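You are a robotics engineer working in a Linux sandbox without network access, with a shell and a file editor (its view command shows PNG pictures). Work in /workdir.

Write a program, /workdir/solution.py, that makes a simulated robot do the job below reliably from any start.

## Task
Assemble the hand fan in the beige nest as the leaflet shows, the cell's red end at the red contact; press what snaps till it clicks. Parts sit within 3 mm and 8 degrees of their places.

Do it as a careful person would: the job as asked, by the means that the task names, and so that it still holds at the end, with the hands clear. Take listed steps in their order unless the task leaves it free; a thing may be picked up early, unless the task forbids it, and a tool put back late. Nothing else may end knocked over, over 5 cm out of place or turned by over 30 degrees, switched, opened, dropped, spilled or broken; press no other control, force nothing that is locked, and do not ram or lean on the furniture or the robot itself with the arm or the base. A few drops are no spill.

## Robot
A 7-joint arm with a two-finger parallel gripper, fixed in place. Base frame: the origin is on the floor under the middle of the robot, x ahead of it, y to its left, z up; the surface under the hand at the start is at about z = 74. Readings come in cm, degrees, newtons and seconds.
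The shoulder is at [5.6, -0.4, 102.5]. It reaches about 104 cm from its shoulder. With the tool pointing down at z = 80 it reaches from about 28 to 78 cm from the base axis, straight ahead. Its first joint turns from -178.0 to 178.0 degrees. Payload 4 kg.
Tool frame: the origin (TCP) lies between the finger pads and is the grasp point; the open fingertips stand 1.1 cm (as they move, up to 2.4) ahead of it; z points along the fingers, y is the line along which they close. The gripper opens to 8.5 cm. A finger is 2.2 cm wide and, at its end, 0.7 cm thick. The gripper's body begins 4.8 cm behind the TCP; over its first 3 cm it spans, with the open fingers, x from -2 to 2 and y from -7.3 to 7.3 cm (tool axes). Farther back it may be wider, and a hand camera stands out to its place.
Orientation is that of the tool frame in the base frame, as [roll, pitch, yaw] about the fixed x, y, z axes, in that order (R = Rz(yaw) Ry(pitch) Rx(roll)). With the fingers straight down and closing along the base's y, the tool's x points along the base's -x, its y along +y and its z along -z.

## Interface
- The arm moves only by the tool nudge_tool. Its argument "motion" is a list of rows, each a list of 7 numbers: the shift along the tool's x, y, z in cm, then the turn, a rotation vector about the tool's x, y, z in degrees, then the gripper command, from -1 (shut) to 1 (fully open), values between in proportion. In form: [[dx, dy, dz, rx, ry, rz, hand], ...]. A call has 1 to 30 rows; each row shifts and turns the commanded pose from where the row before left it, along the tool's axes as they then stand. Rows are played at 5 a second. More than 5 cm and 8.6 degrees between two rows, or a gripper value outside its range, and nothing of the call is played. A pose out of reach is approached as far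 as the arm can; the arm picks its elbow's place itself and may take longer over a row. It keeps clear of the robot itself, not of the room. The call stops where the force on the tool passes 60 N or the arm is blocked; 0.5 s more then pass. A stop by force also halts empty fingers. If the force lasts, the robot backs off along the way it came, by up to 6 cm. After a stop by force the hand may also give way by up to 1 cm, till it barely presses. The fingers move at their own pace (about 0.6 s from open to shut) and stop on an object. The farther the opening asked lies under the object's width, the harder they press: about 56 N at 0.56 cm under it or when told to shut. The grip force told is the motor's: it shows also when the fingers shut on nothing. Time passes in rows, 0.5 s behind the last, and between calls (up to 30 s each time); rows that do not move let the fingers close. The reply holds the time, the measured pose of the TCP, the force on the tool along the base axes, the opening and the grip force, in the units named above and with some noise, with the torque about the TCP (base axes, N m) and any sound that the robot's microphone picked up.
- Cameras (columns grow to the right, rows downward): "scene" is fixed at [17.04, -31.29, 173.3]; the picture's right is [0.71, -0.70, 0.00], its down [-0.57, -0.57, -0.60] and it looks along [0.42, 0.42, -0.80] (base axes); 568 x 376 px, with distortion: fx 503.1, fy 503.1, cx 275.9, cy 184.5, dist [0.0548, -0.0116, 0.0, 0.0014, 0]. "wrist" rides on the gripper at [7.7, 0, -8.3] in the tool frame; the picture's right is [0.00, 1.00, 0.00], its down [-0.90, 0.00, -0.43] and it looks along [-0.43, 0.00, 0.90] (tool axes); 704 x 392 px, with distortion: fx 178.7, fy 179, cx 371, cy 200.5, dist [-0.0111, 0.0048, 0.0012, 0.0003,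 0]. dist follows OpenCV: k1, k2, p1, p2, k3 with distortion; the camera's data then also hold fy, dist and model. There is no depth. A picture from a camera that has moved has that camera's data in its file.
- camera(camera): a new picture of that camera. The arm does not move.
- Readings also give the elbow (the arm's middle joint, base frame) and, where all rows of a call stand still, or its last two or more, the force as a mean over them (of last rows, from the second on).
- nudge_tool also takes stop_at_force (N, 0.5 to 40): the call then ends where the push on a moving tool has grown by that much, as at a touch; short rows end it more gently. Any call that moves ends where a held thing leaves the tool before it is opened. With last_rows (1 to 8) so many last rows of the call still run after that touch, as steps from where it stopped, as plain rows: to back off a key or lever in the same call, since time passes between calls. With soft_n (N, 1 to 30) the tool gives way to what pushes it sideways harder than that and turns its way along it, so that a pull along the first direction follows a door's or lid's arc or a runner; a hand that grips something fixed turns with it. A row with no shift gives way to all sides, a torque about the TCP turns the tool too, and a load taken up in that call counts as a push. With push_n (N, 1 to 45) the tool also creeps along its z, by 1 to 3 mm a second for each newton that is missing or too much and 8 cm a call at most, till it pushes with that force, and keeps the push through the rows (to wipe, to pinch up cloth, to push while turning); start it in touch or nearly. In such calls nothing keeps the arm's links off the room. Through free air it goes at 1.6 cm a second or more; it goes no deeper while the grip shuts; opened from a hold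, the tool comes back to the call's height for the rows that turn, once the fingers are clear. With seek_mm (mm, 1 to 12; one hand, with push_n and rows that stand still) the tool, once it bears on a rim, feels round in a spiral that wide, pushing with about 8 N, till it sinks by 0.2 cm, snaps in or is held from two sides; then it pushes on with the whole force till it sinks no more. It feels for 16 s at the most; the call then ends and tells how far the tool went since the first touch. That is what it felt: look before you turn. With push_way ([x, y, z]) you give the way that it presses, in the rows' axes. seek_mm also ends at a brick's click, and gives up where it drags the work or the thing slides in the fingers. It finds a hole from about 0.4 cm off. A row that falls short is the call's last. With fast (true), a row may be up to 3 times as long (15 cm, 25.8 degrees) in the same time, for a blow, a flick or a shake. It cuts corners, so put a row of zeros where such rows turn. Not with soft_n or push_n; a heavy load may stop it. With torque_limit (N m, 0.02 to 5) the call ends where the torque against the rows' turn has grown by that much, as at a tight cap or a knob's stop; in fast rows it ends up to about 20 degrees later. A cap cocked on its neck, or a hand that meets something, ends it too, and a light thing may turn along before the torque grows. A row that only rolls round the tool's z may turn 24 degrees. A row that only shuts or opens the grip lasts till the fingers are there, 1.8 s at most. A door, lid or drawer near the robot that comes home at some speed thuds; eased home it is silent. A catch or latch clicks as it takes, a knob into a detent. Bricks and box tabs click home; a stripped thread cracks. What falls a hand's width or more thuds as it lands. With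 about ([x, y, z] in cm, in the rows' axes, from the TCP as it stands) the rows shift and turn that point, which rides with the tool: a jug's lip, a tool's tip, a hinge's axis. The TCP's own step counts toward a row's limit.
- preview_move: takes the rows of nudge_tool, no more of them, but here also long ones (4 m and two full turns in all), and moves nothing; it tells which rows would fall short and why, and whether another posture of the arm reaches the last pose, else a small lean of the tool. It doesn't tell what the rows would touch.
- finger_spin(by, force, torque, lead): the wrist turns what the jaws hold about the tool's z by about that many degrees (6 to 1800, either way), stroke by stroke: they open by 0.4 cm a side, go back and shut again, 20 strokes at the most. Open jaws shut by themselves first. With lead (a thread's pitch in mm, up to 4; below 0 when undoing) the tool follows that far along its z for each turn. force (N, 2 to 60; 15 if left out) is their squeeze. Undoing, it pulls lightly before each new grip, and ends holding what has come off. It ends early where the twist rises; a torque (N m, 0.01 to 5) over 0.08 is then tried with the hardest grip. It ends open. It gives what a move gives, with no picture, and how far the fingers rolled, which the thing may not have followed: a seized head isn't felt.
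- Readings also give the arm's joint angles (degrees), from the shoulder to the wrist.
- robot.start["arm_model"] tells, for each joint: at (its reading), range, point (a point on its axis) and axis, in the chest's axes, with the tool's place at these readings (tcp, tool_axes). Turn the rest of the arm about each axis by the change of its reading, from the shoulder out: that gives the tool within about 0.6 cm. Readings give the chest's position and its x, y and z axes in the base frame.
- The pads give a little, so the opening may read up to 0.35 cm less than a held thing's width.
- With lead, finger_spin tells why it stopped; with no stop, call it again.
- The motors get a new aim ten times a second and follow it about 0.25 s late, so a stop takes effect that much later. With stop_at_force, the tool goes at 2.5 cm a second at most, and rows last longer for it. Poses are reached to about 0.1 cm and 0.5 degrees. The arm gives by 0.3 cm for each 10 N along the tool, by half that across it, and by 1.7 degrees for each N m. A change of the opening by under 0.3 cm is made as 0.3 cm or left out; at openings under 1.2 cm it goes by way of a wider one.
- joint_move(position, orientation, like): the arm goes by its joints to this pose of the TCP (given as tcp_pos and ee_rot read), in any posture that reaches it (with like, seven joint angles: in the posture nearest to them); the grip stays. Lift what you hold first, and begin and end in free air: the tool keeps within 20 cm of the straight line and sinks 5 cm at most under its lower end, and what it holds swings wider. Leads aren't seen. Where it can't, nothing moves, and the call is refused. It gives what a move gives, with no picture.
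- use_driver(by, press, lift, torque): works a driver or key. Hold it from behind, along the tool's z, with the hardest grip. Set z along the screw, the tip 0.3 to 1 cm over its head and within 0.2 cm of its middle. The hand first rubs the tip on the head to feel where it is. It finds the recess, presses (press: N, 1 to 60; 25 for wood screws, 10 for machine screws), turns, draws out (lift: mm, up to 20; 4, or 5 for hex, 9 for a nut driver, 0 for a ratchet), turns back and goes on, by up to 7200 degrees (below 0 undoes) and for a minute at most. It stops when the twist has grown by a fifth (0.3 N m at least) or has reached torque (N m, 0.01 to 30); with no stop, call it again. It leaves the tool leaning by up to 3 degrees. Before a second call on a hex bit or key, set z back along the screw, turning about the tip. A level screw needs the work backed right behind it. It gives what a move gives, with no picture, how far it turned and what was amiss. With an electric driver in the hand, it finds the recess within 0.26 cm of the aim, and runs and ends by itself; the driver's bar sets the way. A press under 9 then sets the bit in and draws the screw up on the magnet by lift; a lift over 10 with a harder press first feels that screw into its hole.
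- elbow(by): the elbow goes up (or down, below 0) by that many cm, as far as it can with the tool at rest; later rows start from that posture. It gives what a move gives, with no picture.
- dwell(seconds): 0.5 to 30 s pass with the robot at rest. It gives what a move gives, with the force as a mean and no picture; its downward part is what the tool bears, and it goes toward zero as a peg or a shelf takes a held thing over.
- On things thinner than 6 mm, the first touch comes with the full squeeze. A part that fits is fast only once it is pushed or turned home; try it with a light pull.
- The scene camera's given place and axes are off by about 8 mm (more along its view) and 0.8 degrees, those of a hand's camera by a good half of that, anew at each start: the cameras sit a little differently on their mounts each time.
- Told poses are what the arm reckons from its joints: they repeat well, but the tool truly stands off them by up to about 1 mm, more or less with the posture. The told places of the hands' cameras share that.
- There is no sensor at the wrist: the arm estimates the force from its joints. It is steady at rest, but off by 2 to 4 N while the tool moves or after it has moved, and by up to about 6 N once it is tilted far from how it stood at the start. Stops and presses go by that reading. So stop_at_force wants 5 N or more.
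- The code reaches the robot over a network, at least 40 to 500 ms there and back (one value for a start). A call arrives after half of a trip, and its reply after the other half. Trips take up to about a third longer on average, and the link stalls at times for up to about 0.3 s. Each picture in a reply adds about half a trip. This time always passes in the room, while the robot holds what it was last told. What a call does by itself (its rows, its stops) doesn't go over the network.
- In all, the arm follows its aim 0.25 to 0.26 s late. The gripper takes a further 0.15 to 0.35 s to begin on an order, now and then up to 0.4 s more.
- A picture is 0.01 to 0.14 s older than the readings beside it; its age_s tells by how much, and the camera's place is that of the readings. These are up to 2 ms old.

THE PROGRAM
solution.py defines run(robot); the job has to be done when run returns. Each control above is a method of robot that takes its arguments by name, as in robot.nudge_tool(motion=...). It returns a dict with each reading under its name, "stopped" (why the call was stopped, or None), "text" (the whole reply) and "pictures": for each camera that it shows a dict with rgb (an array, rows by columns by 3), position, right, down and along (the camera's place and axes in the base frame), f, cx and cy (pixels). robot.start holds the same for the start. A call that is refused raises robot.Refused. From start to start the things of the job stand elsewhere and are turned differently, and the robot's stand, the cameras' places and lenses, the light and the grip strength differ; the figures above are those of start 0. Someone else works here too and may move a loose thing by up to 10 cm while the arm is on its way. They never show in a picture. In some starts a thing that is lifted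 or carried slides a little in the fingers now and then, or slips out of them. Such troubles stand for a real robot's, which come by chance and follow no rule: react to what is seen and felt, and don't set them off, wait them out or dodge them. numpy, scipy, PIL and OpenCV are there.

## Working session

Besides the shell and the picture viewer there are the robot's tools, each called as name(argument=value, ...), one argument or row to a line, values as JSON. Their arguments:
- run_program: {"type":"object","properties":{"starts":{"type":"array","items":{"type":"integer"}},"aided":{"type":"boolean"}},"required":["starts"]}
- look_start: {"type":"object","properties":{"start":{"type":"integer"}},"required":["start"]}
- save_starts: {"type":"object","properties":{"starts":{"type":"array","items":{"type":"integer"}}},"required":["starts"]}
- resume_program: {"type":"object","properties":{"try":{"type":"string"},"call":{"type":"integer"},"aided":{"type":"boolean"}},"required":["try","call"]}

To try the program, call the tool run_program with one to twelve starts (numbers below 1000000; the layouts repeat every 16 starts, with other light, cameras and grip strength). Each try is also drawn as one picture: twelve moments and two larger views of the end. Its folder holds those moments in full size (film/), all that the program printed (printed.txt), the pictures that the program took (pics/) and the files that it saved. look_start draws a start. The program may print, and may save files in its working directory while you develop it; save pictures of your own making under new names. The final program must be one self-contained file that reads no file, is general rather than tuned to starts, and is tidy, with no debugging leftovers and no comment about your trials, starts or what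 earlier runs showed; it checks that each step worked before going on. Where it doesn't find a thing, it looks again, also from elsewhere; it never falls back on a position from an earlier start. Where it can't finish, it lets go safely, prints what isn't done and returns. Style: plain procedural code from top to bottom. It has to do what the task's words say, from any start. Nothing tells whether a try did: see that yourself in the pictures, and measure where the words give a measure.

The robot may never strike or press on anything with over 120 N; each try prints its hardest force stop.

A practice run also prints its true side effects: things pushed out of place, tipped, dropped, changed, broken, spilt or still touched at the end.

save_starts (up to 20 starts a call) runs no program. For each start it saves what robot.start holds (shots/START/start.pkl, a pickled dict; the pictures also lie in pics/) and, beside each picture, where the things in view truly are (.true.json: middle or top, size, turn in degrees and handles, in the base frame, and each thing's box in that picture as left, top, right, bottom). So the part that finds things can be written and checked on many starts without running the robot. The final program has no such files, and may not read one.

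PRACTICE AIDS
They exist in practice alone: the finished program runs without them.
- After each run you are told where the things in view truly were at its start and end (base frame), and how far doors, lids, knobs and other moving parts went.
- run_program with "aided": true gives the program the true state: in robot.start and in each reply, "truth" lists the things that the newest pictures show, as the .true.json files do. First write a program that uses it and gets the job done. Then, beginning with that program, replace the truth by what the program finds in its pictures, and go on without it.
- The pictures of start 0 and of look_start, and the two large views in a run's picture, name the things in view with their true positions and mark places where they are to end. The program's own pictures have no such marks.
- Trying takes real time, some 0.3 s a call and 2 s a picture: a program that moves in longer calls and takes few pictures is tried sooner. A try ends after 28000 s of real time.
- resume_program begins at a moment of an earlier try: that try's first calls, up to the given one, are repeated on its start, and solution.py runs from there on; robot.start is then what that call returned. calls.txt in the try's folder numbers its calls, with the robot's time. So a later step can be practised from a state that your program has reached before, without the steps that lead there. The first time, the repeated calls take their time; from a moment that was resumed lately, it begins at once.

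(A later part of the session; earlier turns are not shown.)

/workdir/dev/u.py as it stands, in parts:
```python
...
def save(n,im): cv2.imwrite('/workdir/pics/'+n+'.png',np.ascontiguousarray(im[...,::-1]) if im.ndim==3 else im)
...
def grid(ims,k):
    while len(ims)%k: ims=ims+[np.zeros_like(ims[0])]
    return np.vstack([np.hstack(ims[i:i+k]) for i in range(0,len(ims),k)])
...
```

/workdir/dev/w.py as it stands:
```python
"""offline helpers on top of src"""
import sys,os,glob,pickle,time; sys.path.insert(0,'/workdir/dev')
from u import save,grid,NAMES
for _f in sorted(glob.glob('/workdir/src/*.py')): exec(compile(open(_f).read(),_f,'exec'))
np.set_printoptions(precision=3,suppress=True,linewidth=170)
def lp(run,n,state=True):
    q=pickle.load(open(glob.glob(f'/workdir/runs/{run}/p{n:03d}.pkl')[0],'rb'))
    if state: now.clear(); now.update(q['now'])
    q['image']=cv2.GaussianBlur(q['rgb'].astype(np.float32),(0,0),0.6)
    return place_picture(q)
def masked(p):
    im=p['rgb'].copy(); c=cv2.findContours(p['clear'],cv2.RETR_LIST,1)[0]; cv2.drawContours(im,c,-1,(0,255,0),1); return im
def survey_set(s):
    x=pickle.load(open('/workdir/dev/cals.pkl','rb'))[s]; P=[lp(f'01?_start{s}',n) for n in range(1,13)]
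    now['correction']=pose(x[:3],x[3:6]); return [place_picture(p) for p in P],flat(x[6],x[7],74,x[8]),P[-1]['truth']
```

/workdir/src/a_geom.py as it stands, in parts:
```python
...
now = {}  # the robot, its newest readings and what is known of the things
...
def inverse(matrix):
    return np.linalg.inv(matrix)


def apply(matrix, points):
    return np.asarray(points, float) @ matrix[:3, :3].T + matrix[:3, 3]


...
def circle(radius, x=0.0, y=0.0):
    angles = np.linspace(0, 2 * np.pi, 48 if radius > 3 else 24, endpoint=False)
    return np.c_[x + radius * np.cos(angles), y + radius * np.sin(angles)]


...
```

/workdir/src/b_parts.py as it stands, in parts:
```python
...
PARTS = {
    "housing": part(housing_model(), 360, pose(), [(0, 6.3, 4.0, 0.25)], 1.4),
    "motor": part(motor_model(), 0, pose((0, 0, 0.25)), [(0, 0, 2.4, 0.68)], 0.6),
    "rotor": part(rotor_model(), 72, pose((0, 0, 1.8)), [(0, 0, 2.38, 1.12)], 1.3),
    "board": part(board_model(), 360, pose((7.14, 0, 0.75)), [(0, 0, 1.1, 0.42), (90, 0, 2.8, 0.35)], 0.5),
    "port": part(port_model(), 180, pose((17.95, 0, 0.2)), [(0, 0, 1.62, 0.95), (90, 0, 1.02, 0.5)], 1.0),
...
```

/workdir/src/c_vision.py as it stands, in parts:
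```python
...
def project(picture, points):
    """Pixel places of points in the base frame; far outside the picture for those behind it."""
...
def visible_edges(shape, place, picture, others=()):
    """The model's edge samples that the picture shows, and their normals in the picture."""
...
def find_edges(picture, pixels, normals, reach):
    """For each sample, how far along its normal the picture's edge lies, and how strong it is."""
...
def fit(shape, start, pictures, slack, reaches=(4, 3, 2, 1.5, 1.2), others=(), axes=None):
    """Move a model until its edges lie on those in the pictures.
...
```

View /workdir/runs/012_start22/film.png

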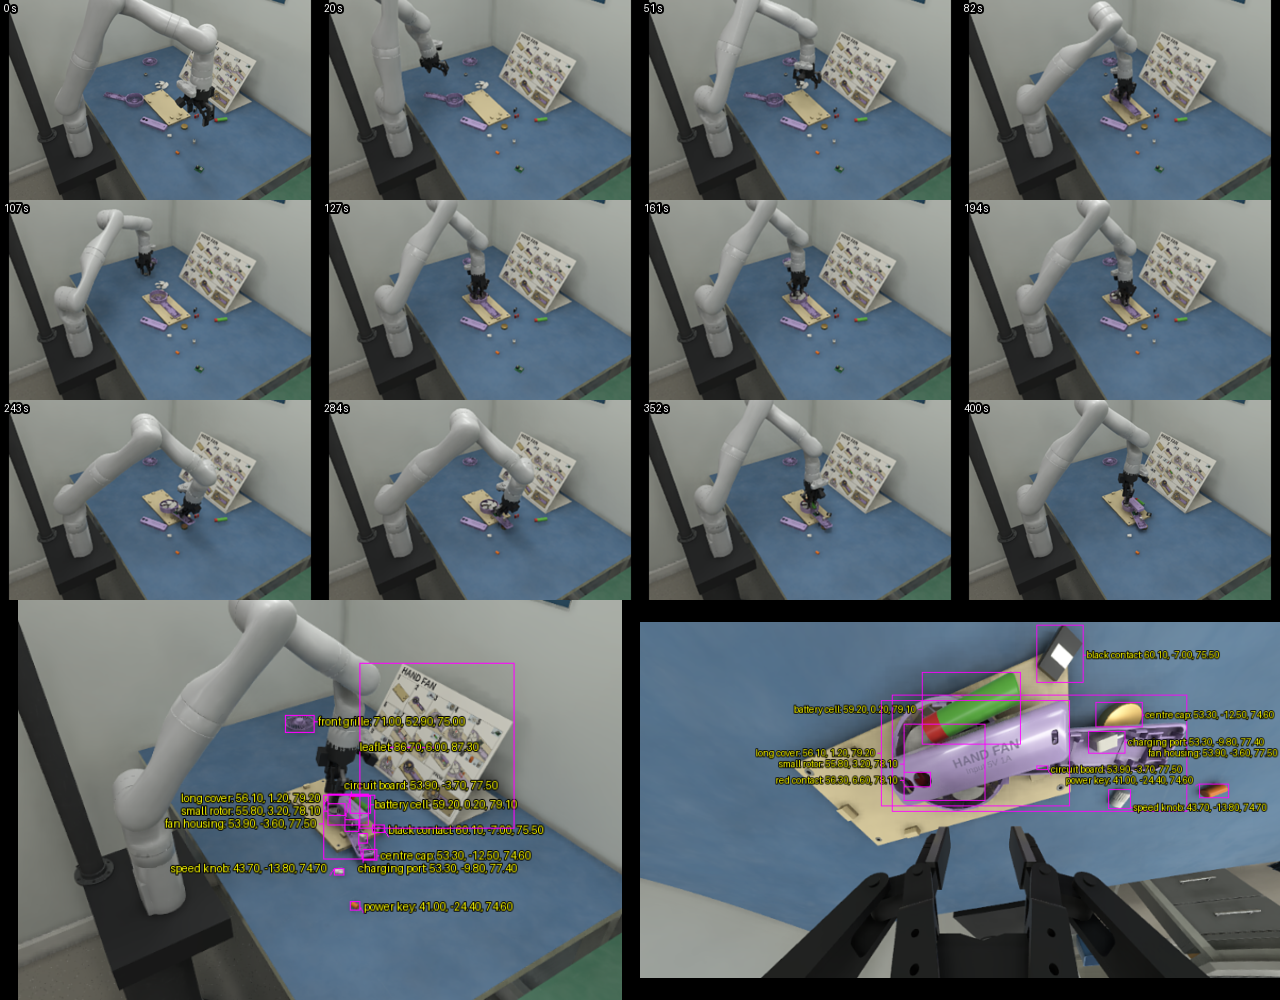

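```bash
cd /workdir; sed -n 76,135p runs/012_start22/log.txt | sed -e 's/stopped in row \([0-9]*\): the force on the tool changed.*/TOUCH/' -e "s/'mean force[^']*'//" -e 's/np.float64//g' | cut -c1-220; grep -n -B12 -A3 -E "stopped|heard" runs/012_start22/replies.txt | grep -E "#|stopped|heard" | grep -v "changed by as much" | grep -B1 -E "stopped|heard" | cut -c1-260 | head -40
```

```text
[c119 p43]     touch [7.125 0.041 0.917] F [0.9, 1.0, 1.6] w 1.2 TOUCH
[c120 p44]   held 0.57 [ 0.005 -0.009  0.   ] -0.12
[c120 p44]   base 0.74 [-0.015  0.05   0.   ] 0.02
[c120 p44]   err [ 0.027 -0.003  0.183]
[c121 p44]     push8 [ 7.154 -0.022  0.847] F [-1.2, 0.6, 8.3] w 1.2 None []
[c122 p44]     push15 [7.149 0.008 0.797] F [-3.1, 0.3, 14.3] w 1.2 None []
[c123 p44]     push25 [ 7.164 -0.012  0.688] F [-6.8, -0.3, 25.5] w 1.2 None []
[c124 p44]     push35 [ 7.169 -0.007  0.678] F [-9.6, -0.8, 35.2] w 1.2 None []
[c125 p44]     push45 [ 7.168 -0.007  0.668] F [-13.5, -2.8, 45.6] w 1.2 None []
[c127 p45]     eased [ 7.158 -0.042  0.667] F [-6.9, -1.4, 21.0] w 1.2 None []
[c128 p45]     opened [ 7.167 -0.207  0.667] F [-2.2, 0.3, 0.4] w 1.8 None []
[c134 p47] SEATED board 0.15 0.2 [7.154 0.109 1.043] [-0.6   -1.561 -0.251]
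[c134 p47] plan port True 2.53 ((-27.527164060526534), array([-0., -0.]))
[c137 p48] seen port True 0.76 [ 51.187 -23.141  75.01 ] [ 0.088 -0.054  0.   ]
[c139 p48] down None [ 0.005 -0.056 -0.025] [0.1   0.2   0.085]
[c141 p49] gripped 1.6 25.5 0.81 [-0.056  0.053  0.   ] [-0.068  0.067  3.304] [ 0.     0.    -0.185]
[c143 p50]   held 0.77 [0.022 0.015 0.   ] 0.02
[c143 p50]   base 0.16 [0.011 0.011 0.   ] 0.09
[c143 p50]   err [-0.026 -0.023  1.513] -0.2
[c145 p51]   held 0.78 [ 0.016 -0.002  0.   ] -0.15
[c145 p51]   base 0.15 [-0.044 -0.01   0.   ] 0.05
[c145 p51]   err [ 0.12  -0.091  1.173] 0.11
[c147 p52]   held 0.74 [-0.002 -0.004  0.   ] -0.04
[c147 p52]   base 0.16 [ 0.007 -0.001  0.   ] 0.06
[c147 p52]   err [ 0.006 -0.025  1.212] 0.01
[c148 p52]     touch [17.947 -0.004  1.24 ] F [-1.1, 0.9, 0.5] w 1.6 TOUCH
[c149 p53]   held 0.78 [-0.006 -0.01   0.   ] 0.01
[c149 p53]   base 0.16 [-0.079  0.006  0.   ] 0.01
[c149 p53]   err [ 0.095 -0.027  1.062]
[c150 p53]     push8 [18.043  0.033  1.24 ] F [-3.5, 1.0, 8.8] w 1.6 None []
[c151 p53]     push15 [17.982  0.068  1.13 ] F [-5.8, 1.6, 15.9] w 1.6 None []
[c152 p53]     push25 [17.977  0.161  0.99 ] F [-6.2, 1.9, 24.4] w 1.6 None []
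[c153 p53]     push35 [17.967  0.218  0.851] F [-8.0, 1.1, 33.6] w 1.6 None []
[c154 p53]     push45 [18.118  0.403  0.432] F [-8.6, -0.6, 43.8] w 1.6 None []
[c156 p54]     eased [18.08   0.366  0.441] F [-1.7, -0.5, 22.7] w 1.6 None []
[c157 p54]     opened [18.096  0.402  0.531] F [-0.5, 0.9, 4.1] w 2.2 None []
[c162 p56] SEATED port 0.11 0.25 [17.977  0.206  0.734] [-0.261 -1.064 -0.47 ]
[c162 p56] plan black contact True 1.33 ((-68.81941250396757), array([-0., -0.]))
[c165 p57] seen black contact True 0.95 [65.3   -5.409 74.955] [-0.139 -0.031  0.   ]
[c167 p57] down None [ 0.061 -0.034  0.076] [0.4  0.   0.07]
[c169 p58] gripped 2.4 25.9 0.97 [-0.011  0.05   0.   ] [-0.078  0.069  3.563] [ 0.     0.    -0.247]
[c171 p59]   held 0.77 [ 0.009 -0.03   0.   ] 0.18
[c171 p59]   base 0.18 [ 0.001 -0.003  0.   ] 0.02
[c171 p59]   err [0.084 0.084 2.873] 0.26
[c173 p60]   held 0.42 [-0.014  0.002  0.   ] -0.27
[c173 p60]   base 0.16 [-0.     0.005  0.   ] 0.05
[c173 p60]   err [-0.128  0.164  2.165] -0.04
[c175 p61]   held 0.39 [-0.005 -0.025  0.   ] -0.15
[c175 p61]   base 0.2 [-0.018  0.017  0.   ] 0.08
[c175 p61]   err [-0.072  0.166  2.117] -0.46
[c176 p61]     touch [16.712  0.256  2.11 ] F [0.0, 0.4, 2.8] w 2.4 TOUCH
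[c177 p62]   held 0.54 [0.024 0.034 0.   ] 0.23
[c177 p62]   base 0.15 [-0.003  0.002  0.   ] -0.03
[c177 p62]   err [-0.084  0.275  1.94 ]
[c178 p62]     push8 [16.631  0.334  2.1  ] F [0.0, 0.6, 6.5] w 2.4 None []
[c179 p62]     push15 [16.662  0.379  2.11 ] F [-1.5, 1.6, 14.1] w 2.4 None []
[c180 p62]     push25 [16.648  0.41   2.111] F [-4.7, 1.3, 25.2] w 2.4 None []
[c181 p62]     push35 [16.638  0.424  2.1  ] F [-7.3, 0.9, 34.7] w 2.4 None []
[c182 p62]     push45 [16.632  0.428  2.08 ] F [-9.9, 0.6, 44.5] w 2.4 None []
[c184 p63]     eased [16.68   0.443  2.1  ] F [-2.8, 0.4, 21.0] w 2.4 None []
763-#94 nudge_tool {'motion': 6, 'push_n': 8}
805:heard: snap
806-#97 nudge_tool {'motion': 6, 'push_n': 35}
834:heard: snap
--
2090-#236 nudge_tool {'motion': 6, 'push_n': 8}
2321:stopped in row 2: the force on the tool passed its limit at 72 N (the readings are from after the stop); the commanded pose is now the measured one
--
2351-#264 nudge_tool {'motion': 6, 'push_n': 8}
2426:stopped in row 5: the force on the tool passed its limit at 60 N (the readings are from after the stop); the commanded pose is now the measured one
```

```bash
cd /workdir/dev && cat >> w.py <<'EOF'
def crop(p,c=(371,215),w=150,k=3):
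    im=p['rgb'][max(0,c[1]-w*2//3):c[1]+w*2//3,c[0]-w:c[0]+w]; im=cv2.resize(im,None,fx=k,fy=k,interpolation=cv2.INTER_CUBIC); cv2.putText(im,f"p{p['n']} c{p['call']}",(5,20),0,.6,(255,255,0),2); return im
def sheet(run,ns,cols=4,**k): save('t',grid([crop(lp(run,n),**k) for n in ns],cols))
EOF
python3 -c "
from w import *
sheet('012_start22',[26,27,28,29,38,41,43,44,45,46,47,50],4,w=110,k=2,c=(371,205))"; grep -A14 -E "^#12[6-9] |^#13[0-3] " ../runs/012_start22/replies.txt | grep -E "^#|tcp_pos|contact_force|width|stopped"
```

```text
#127 nudge_tool {'motion': 2}
tcp_pos: [53.85, 5.83, 78.7]
contact_force: [-6.9, -1.4, 21.0]
gripper_width: 1.2
#128 nudge_tool {'motion': 3}
tcp_pos: [53.69, 5.82, 78.7]
contact_force: [-2.2, 0.3, 0.4]
gripper_width: 1.8
#129 nudge_tool {'motion': 2}
tcp_pos: [53.97, 5.83, 81.67]
contact_force: [0.1, 0.7, -0.5]
gripper_width: 1.8
#130 nudge_tool {'motion': 6}
tcp_pos: [54.0, -0.36, 82.16]
contact_force: [1.4, 0.1, 0.9]
gripper_width: 1.8
#131 elbow {'by': 20}
tcp_pos: [53.99, -0.32, 82.16]
contact_force: [0.3, -0.7, 1.5]
gripper_width: 1.8
#133 nudge_tool {'motion': 14}
tcp_pos: [51.71, 4.87, 84.59]
contact_force: [0.7, 1.3, 0.4]
gripper_width: 1.8
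#135 nudge_tool {'motion': 10}
```

View /workdir/pics/t.png

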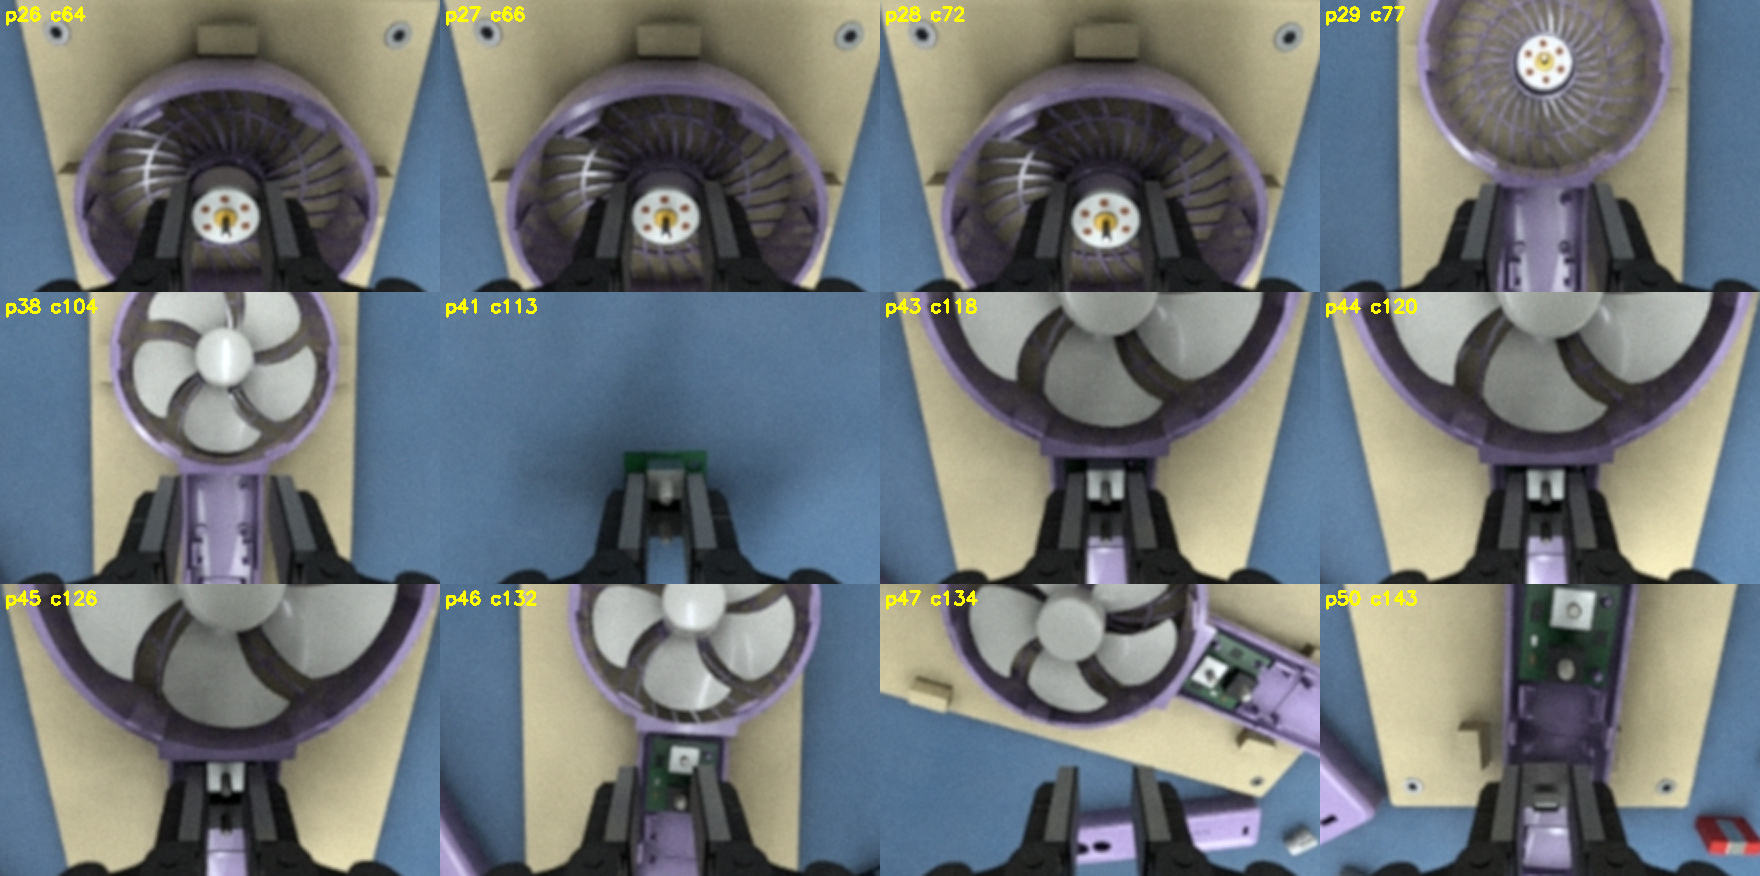

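```bash
cd /workdir/dev && cat >> w.py <<'EOF'
def show(pic,shape,place,size=400,others=(),box=None,text=''):
    pts,px,nm=visible_edges(shape,place,pic,others)
    if len(px)==0: return np.zeros((size,size,3),np.uint8)
    lo,hi=px.min(0),px.max(0); c=(lo+hi)/2; w=(hi-lo).max()*1.2+10
    if box is not None: c=project(pic,apply(place,box[0])); w=box[1]
    k=size/w; M=np.array([[k,0,size/2-k*c[0]],[0,k,size/2-k*c[1]]])
    im=cv2.warpAffine(np.ascontiguousarray(pic['rgb']),M,(size,size),flags=cv2.INTER_CUBIC); im=(255*(im/255)**.75).astype(np.uint8)
    off,st=find_edges(pic,px,nm,1.2)
    for p,o,s in zip(px,off,st):
        q=M@[*p,1]; cv2.circle(im,(int(round(q[0]*16)),int(round(q[1]*16))),18,(0,255,0) if abs(o)<0.8 and s>6 else (255,0,0),-1,cv2.LINE_AA,4)
    cv2.putText(im,f"p{pic.get('n')} {text}",(4,16),0,.5,(255,255,0),1); return im
EOF
cat > t1.py <<'EOF'
from w import *
R='012_start22'; ims=[]; sh=PARTS['motor']['shape']
p=lp(R,24); pl=now['things']['motor']['place']; p23=lp(R,23); ims.append(show(p23,sh,pl)); ims.append(show(p,sh,pl))
for reaches in ((4,3,2,1.5,1.2),(2,1.5,1.2)):
    q,s=fit(sh,pl,[p],(.2,.2,0,0,0,0),reaches); print(q[:3,3]-pl[:3,3],s,(inverse(p['tool'])@q)[:3,3])
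ims.append(show(p,sh,q))
q,s=fit(sh,pl,[p23,p],(.2,.2,.2,0,0,0)); print(q[:3,3]-pl[:3,3],q[2,3],s,(inverse(p['tool'])@q)[:3,3]); ims.append(show(p23,sh,q))
p=lp(R,31); H=now['housing']; M=H@now['fitted']['motor']
ims+=[show(lp(R,n),sh,M) for n in (28,29,30)]
p=lp(R,44); ims.append(show(p,PARTS['board']['shape'],p['tool']@now['held']['pose']))
save('t',grid(ims,4))
EOF
python3 t1.py; grep -E "^#|grip_force" ../runs/012_start22/replies.txt | paste - - | sed -n 35,60p | awk '{print $1,$NF}' | tr '\n' ' '
```

```text
[-0.128 -0.171  0.   ] 0.6379310344827587 [-0.137  0.065  3.044]
[-0.055 -0.115  0.   ] 0.5982905982905983 [-0.044  0.062  3.044]
[0.064 0.009 0.247] 74.24662506072373 0.6886446886446886 [0.124 0.029 2.798]
#58 0.1 #59 25.3 #61 24.8 #63 24.9 #65 25.2 #67 25.7 #68 25.5 #69 25.4 #70 25.3 #71 25.9 #73 25.5 #74 0.1 #75 0.0 #76 0.0 #78 0.1 #80 0.1 #82 0.1 #83 0.1 #84 25.7 #86 25.4 #88 26.0 #90 25.0 #92 24.7 #94 25.5 #95 26.1 #96 25.9 
```

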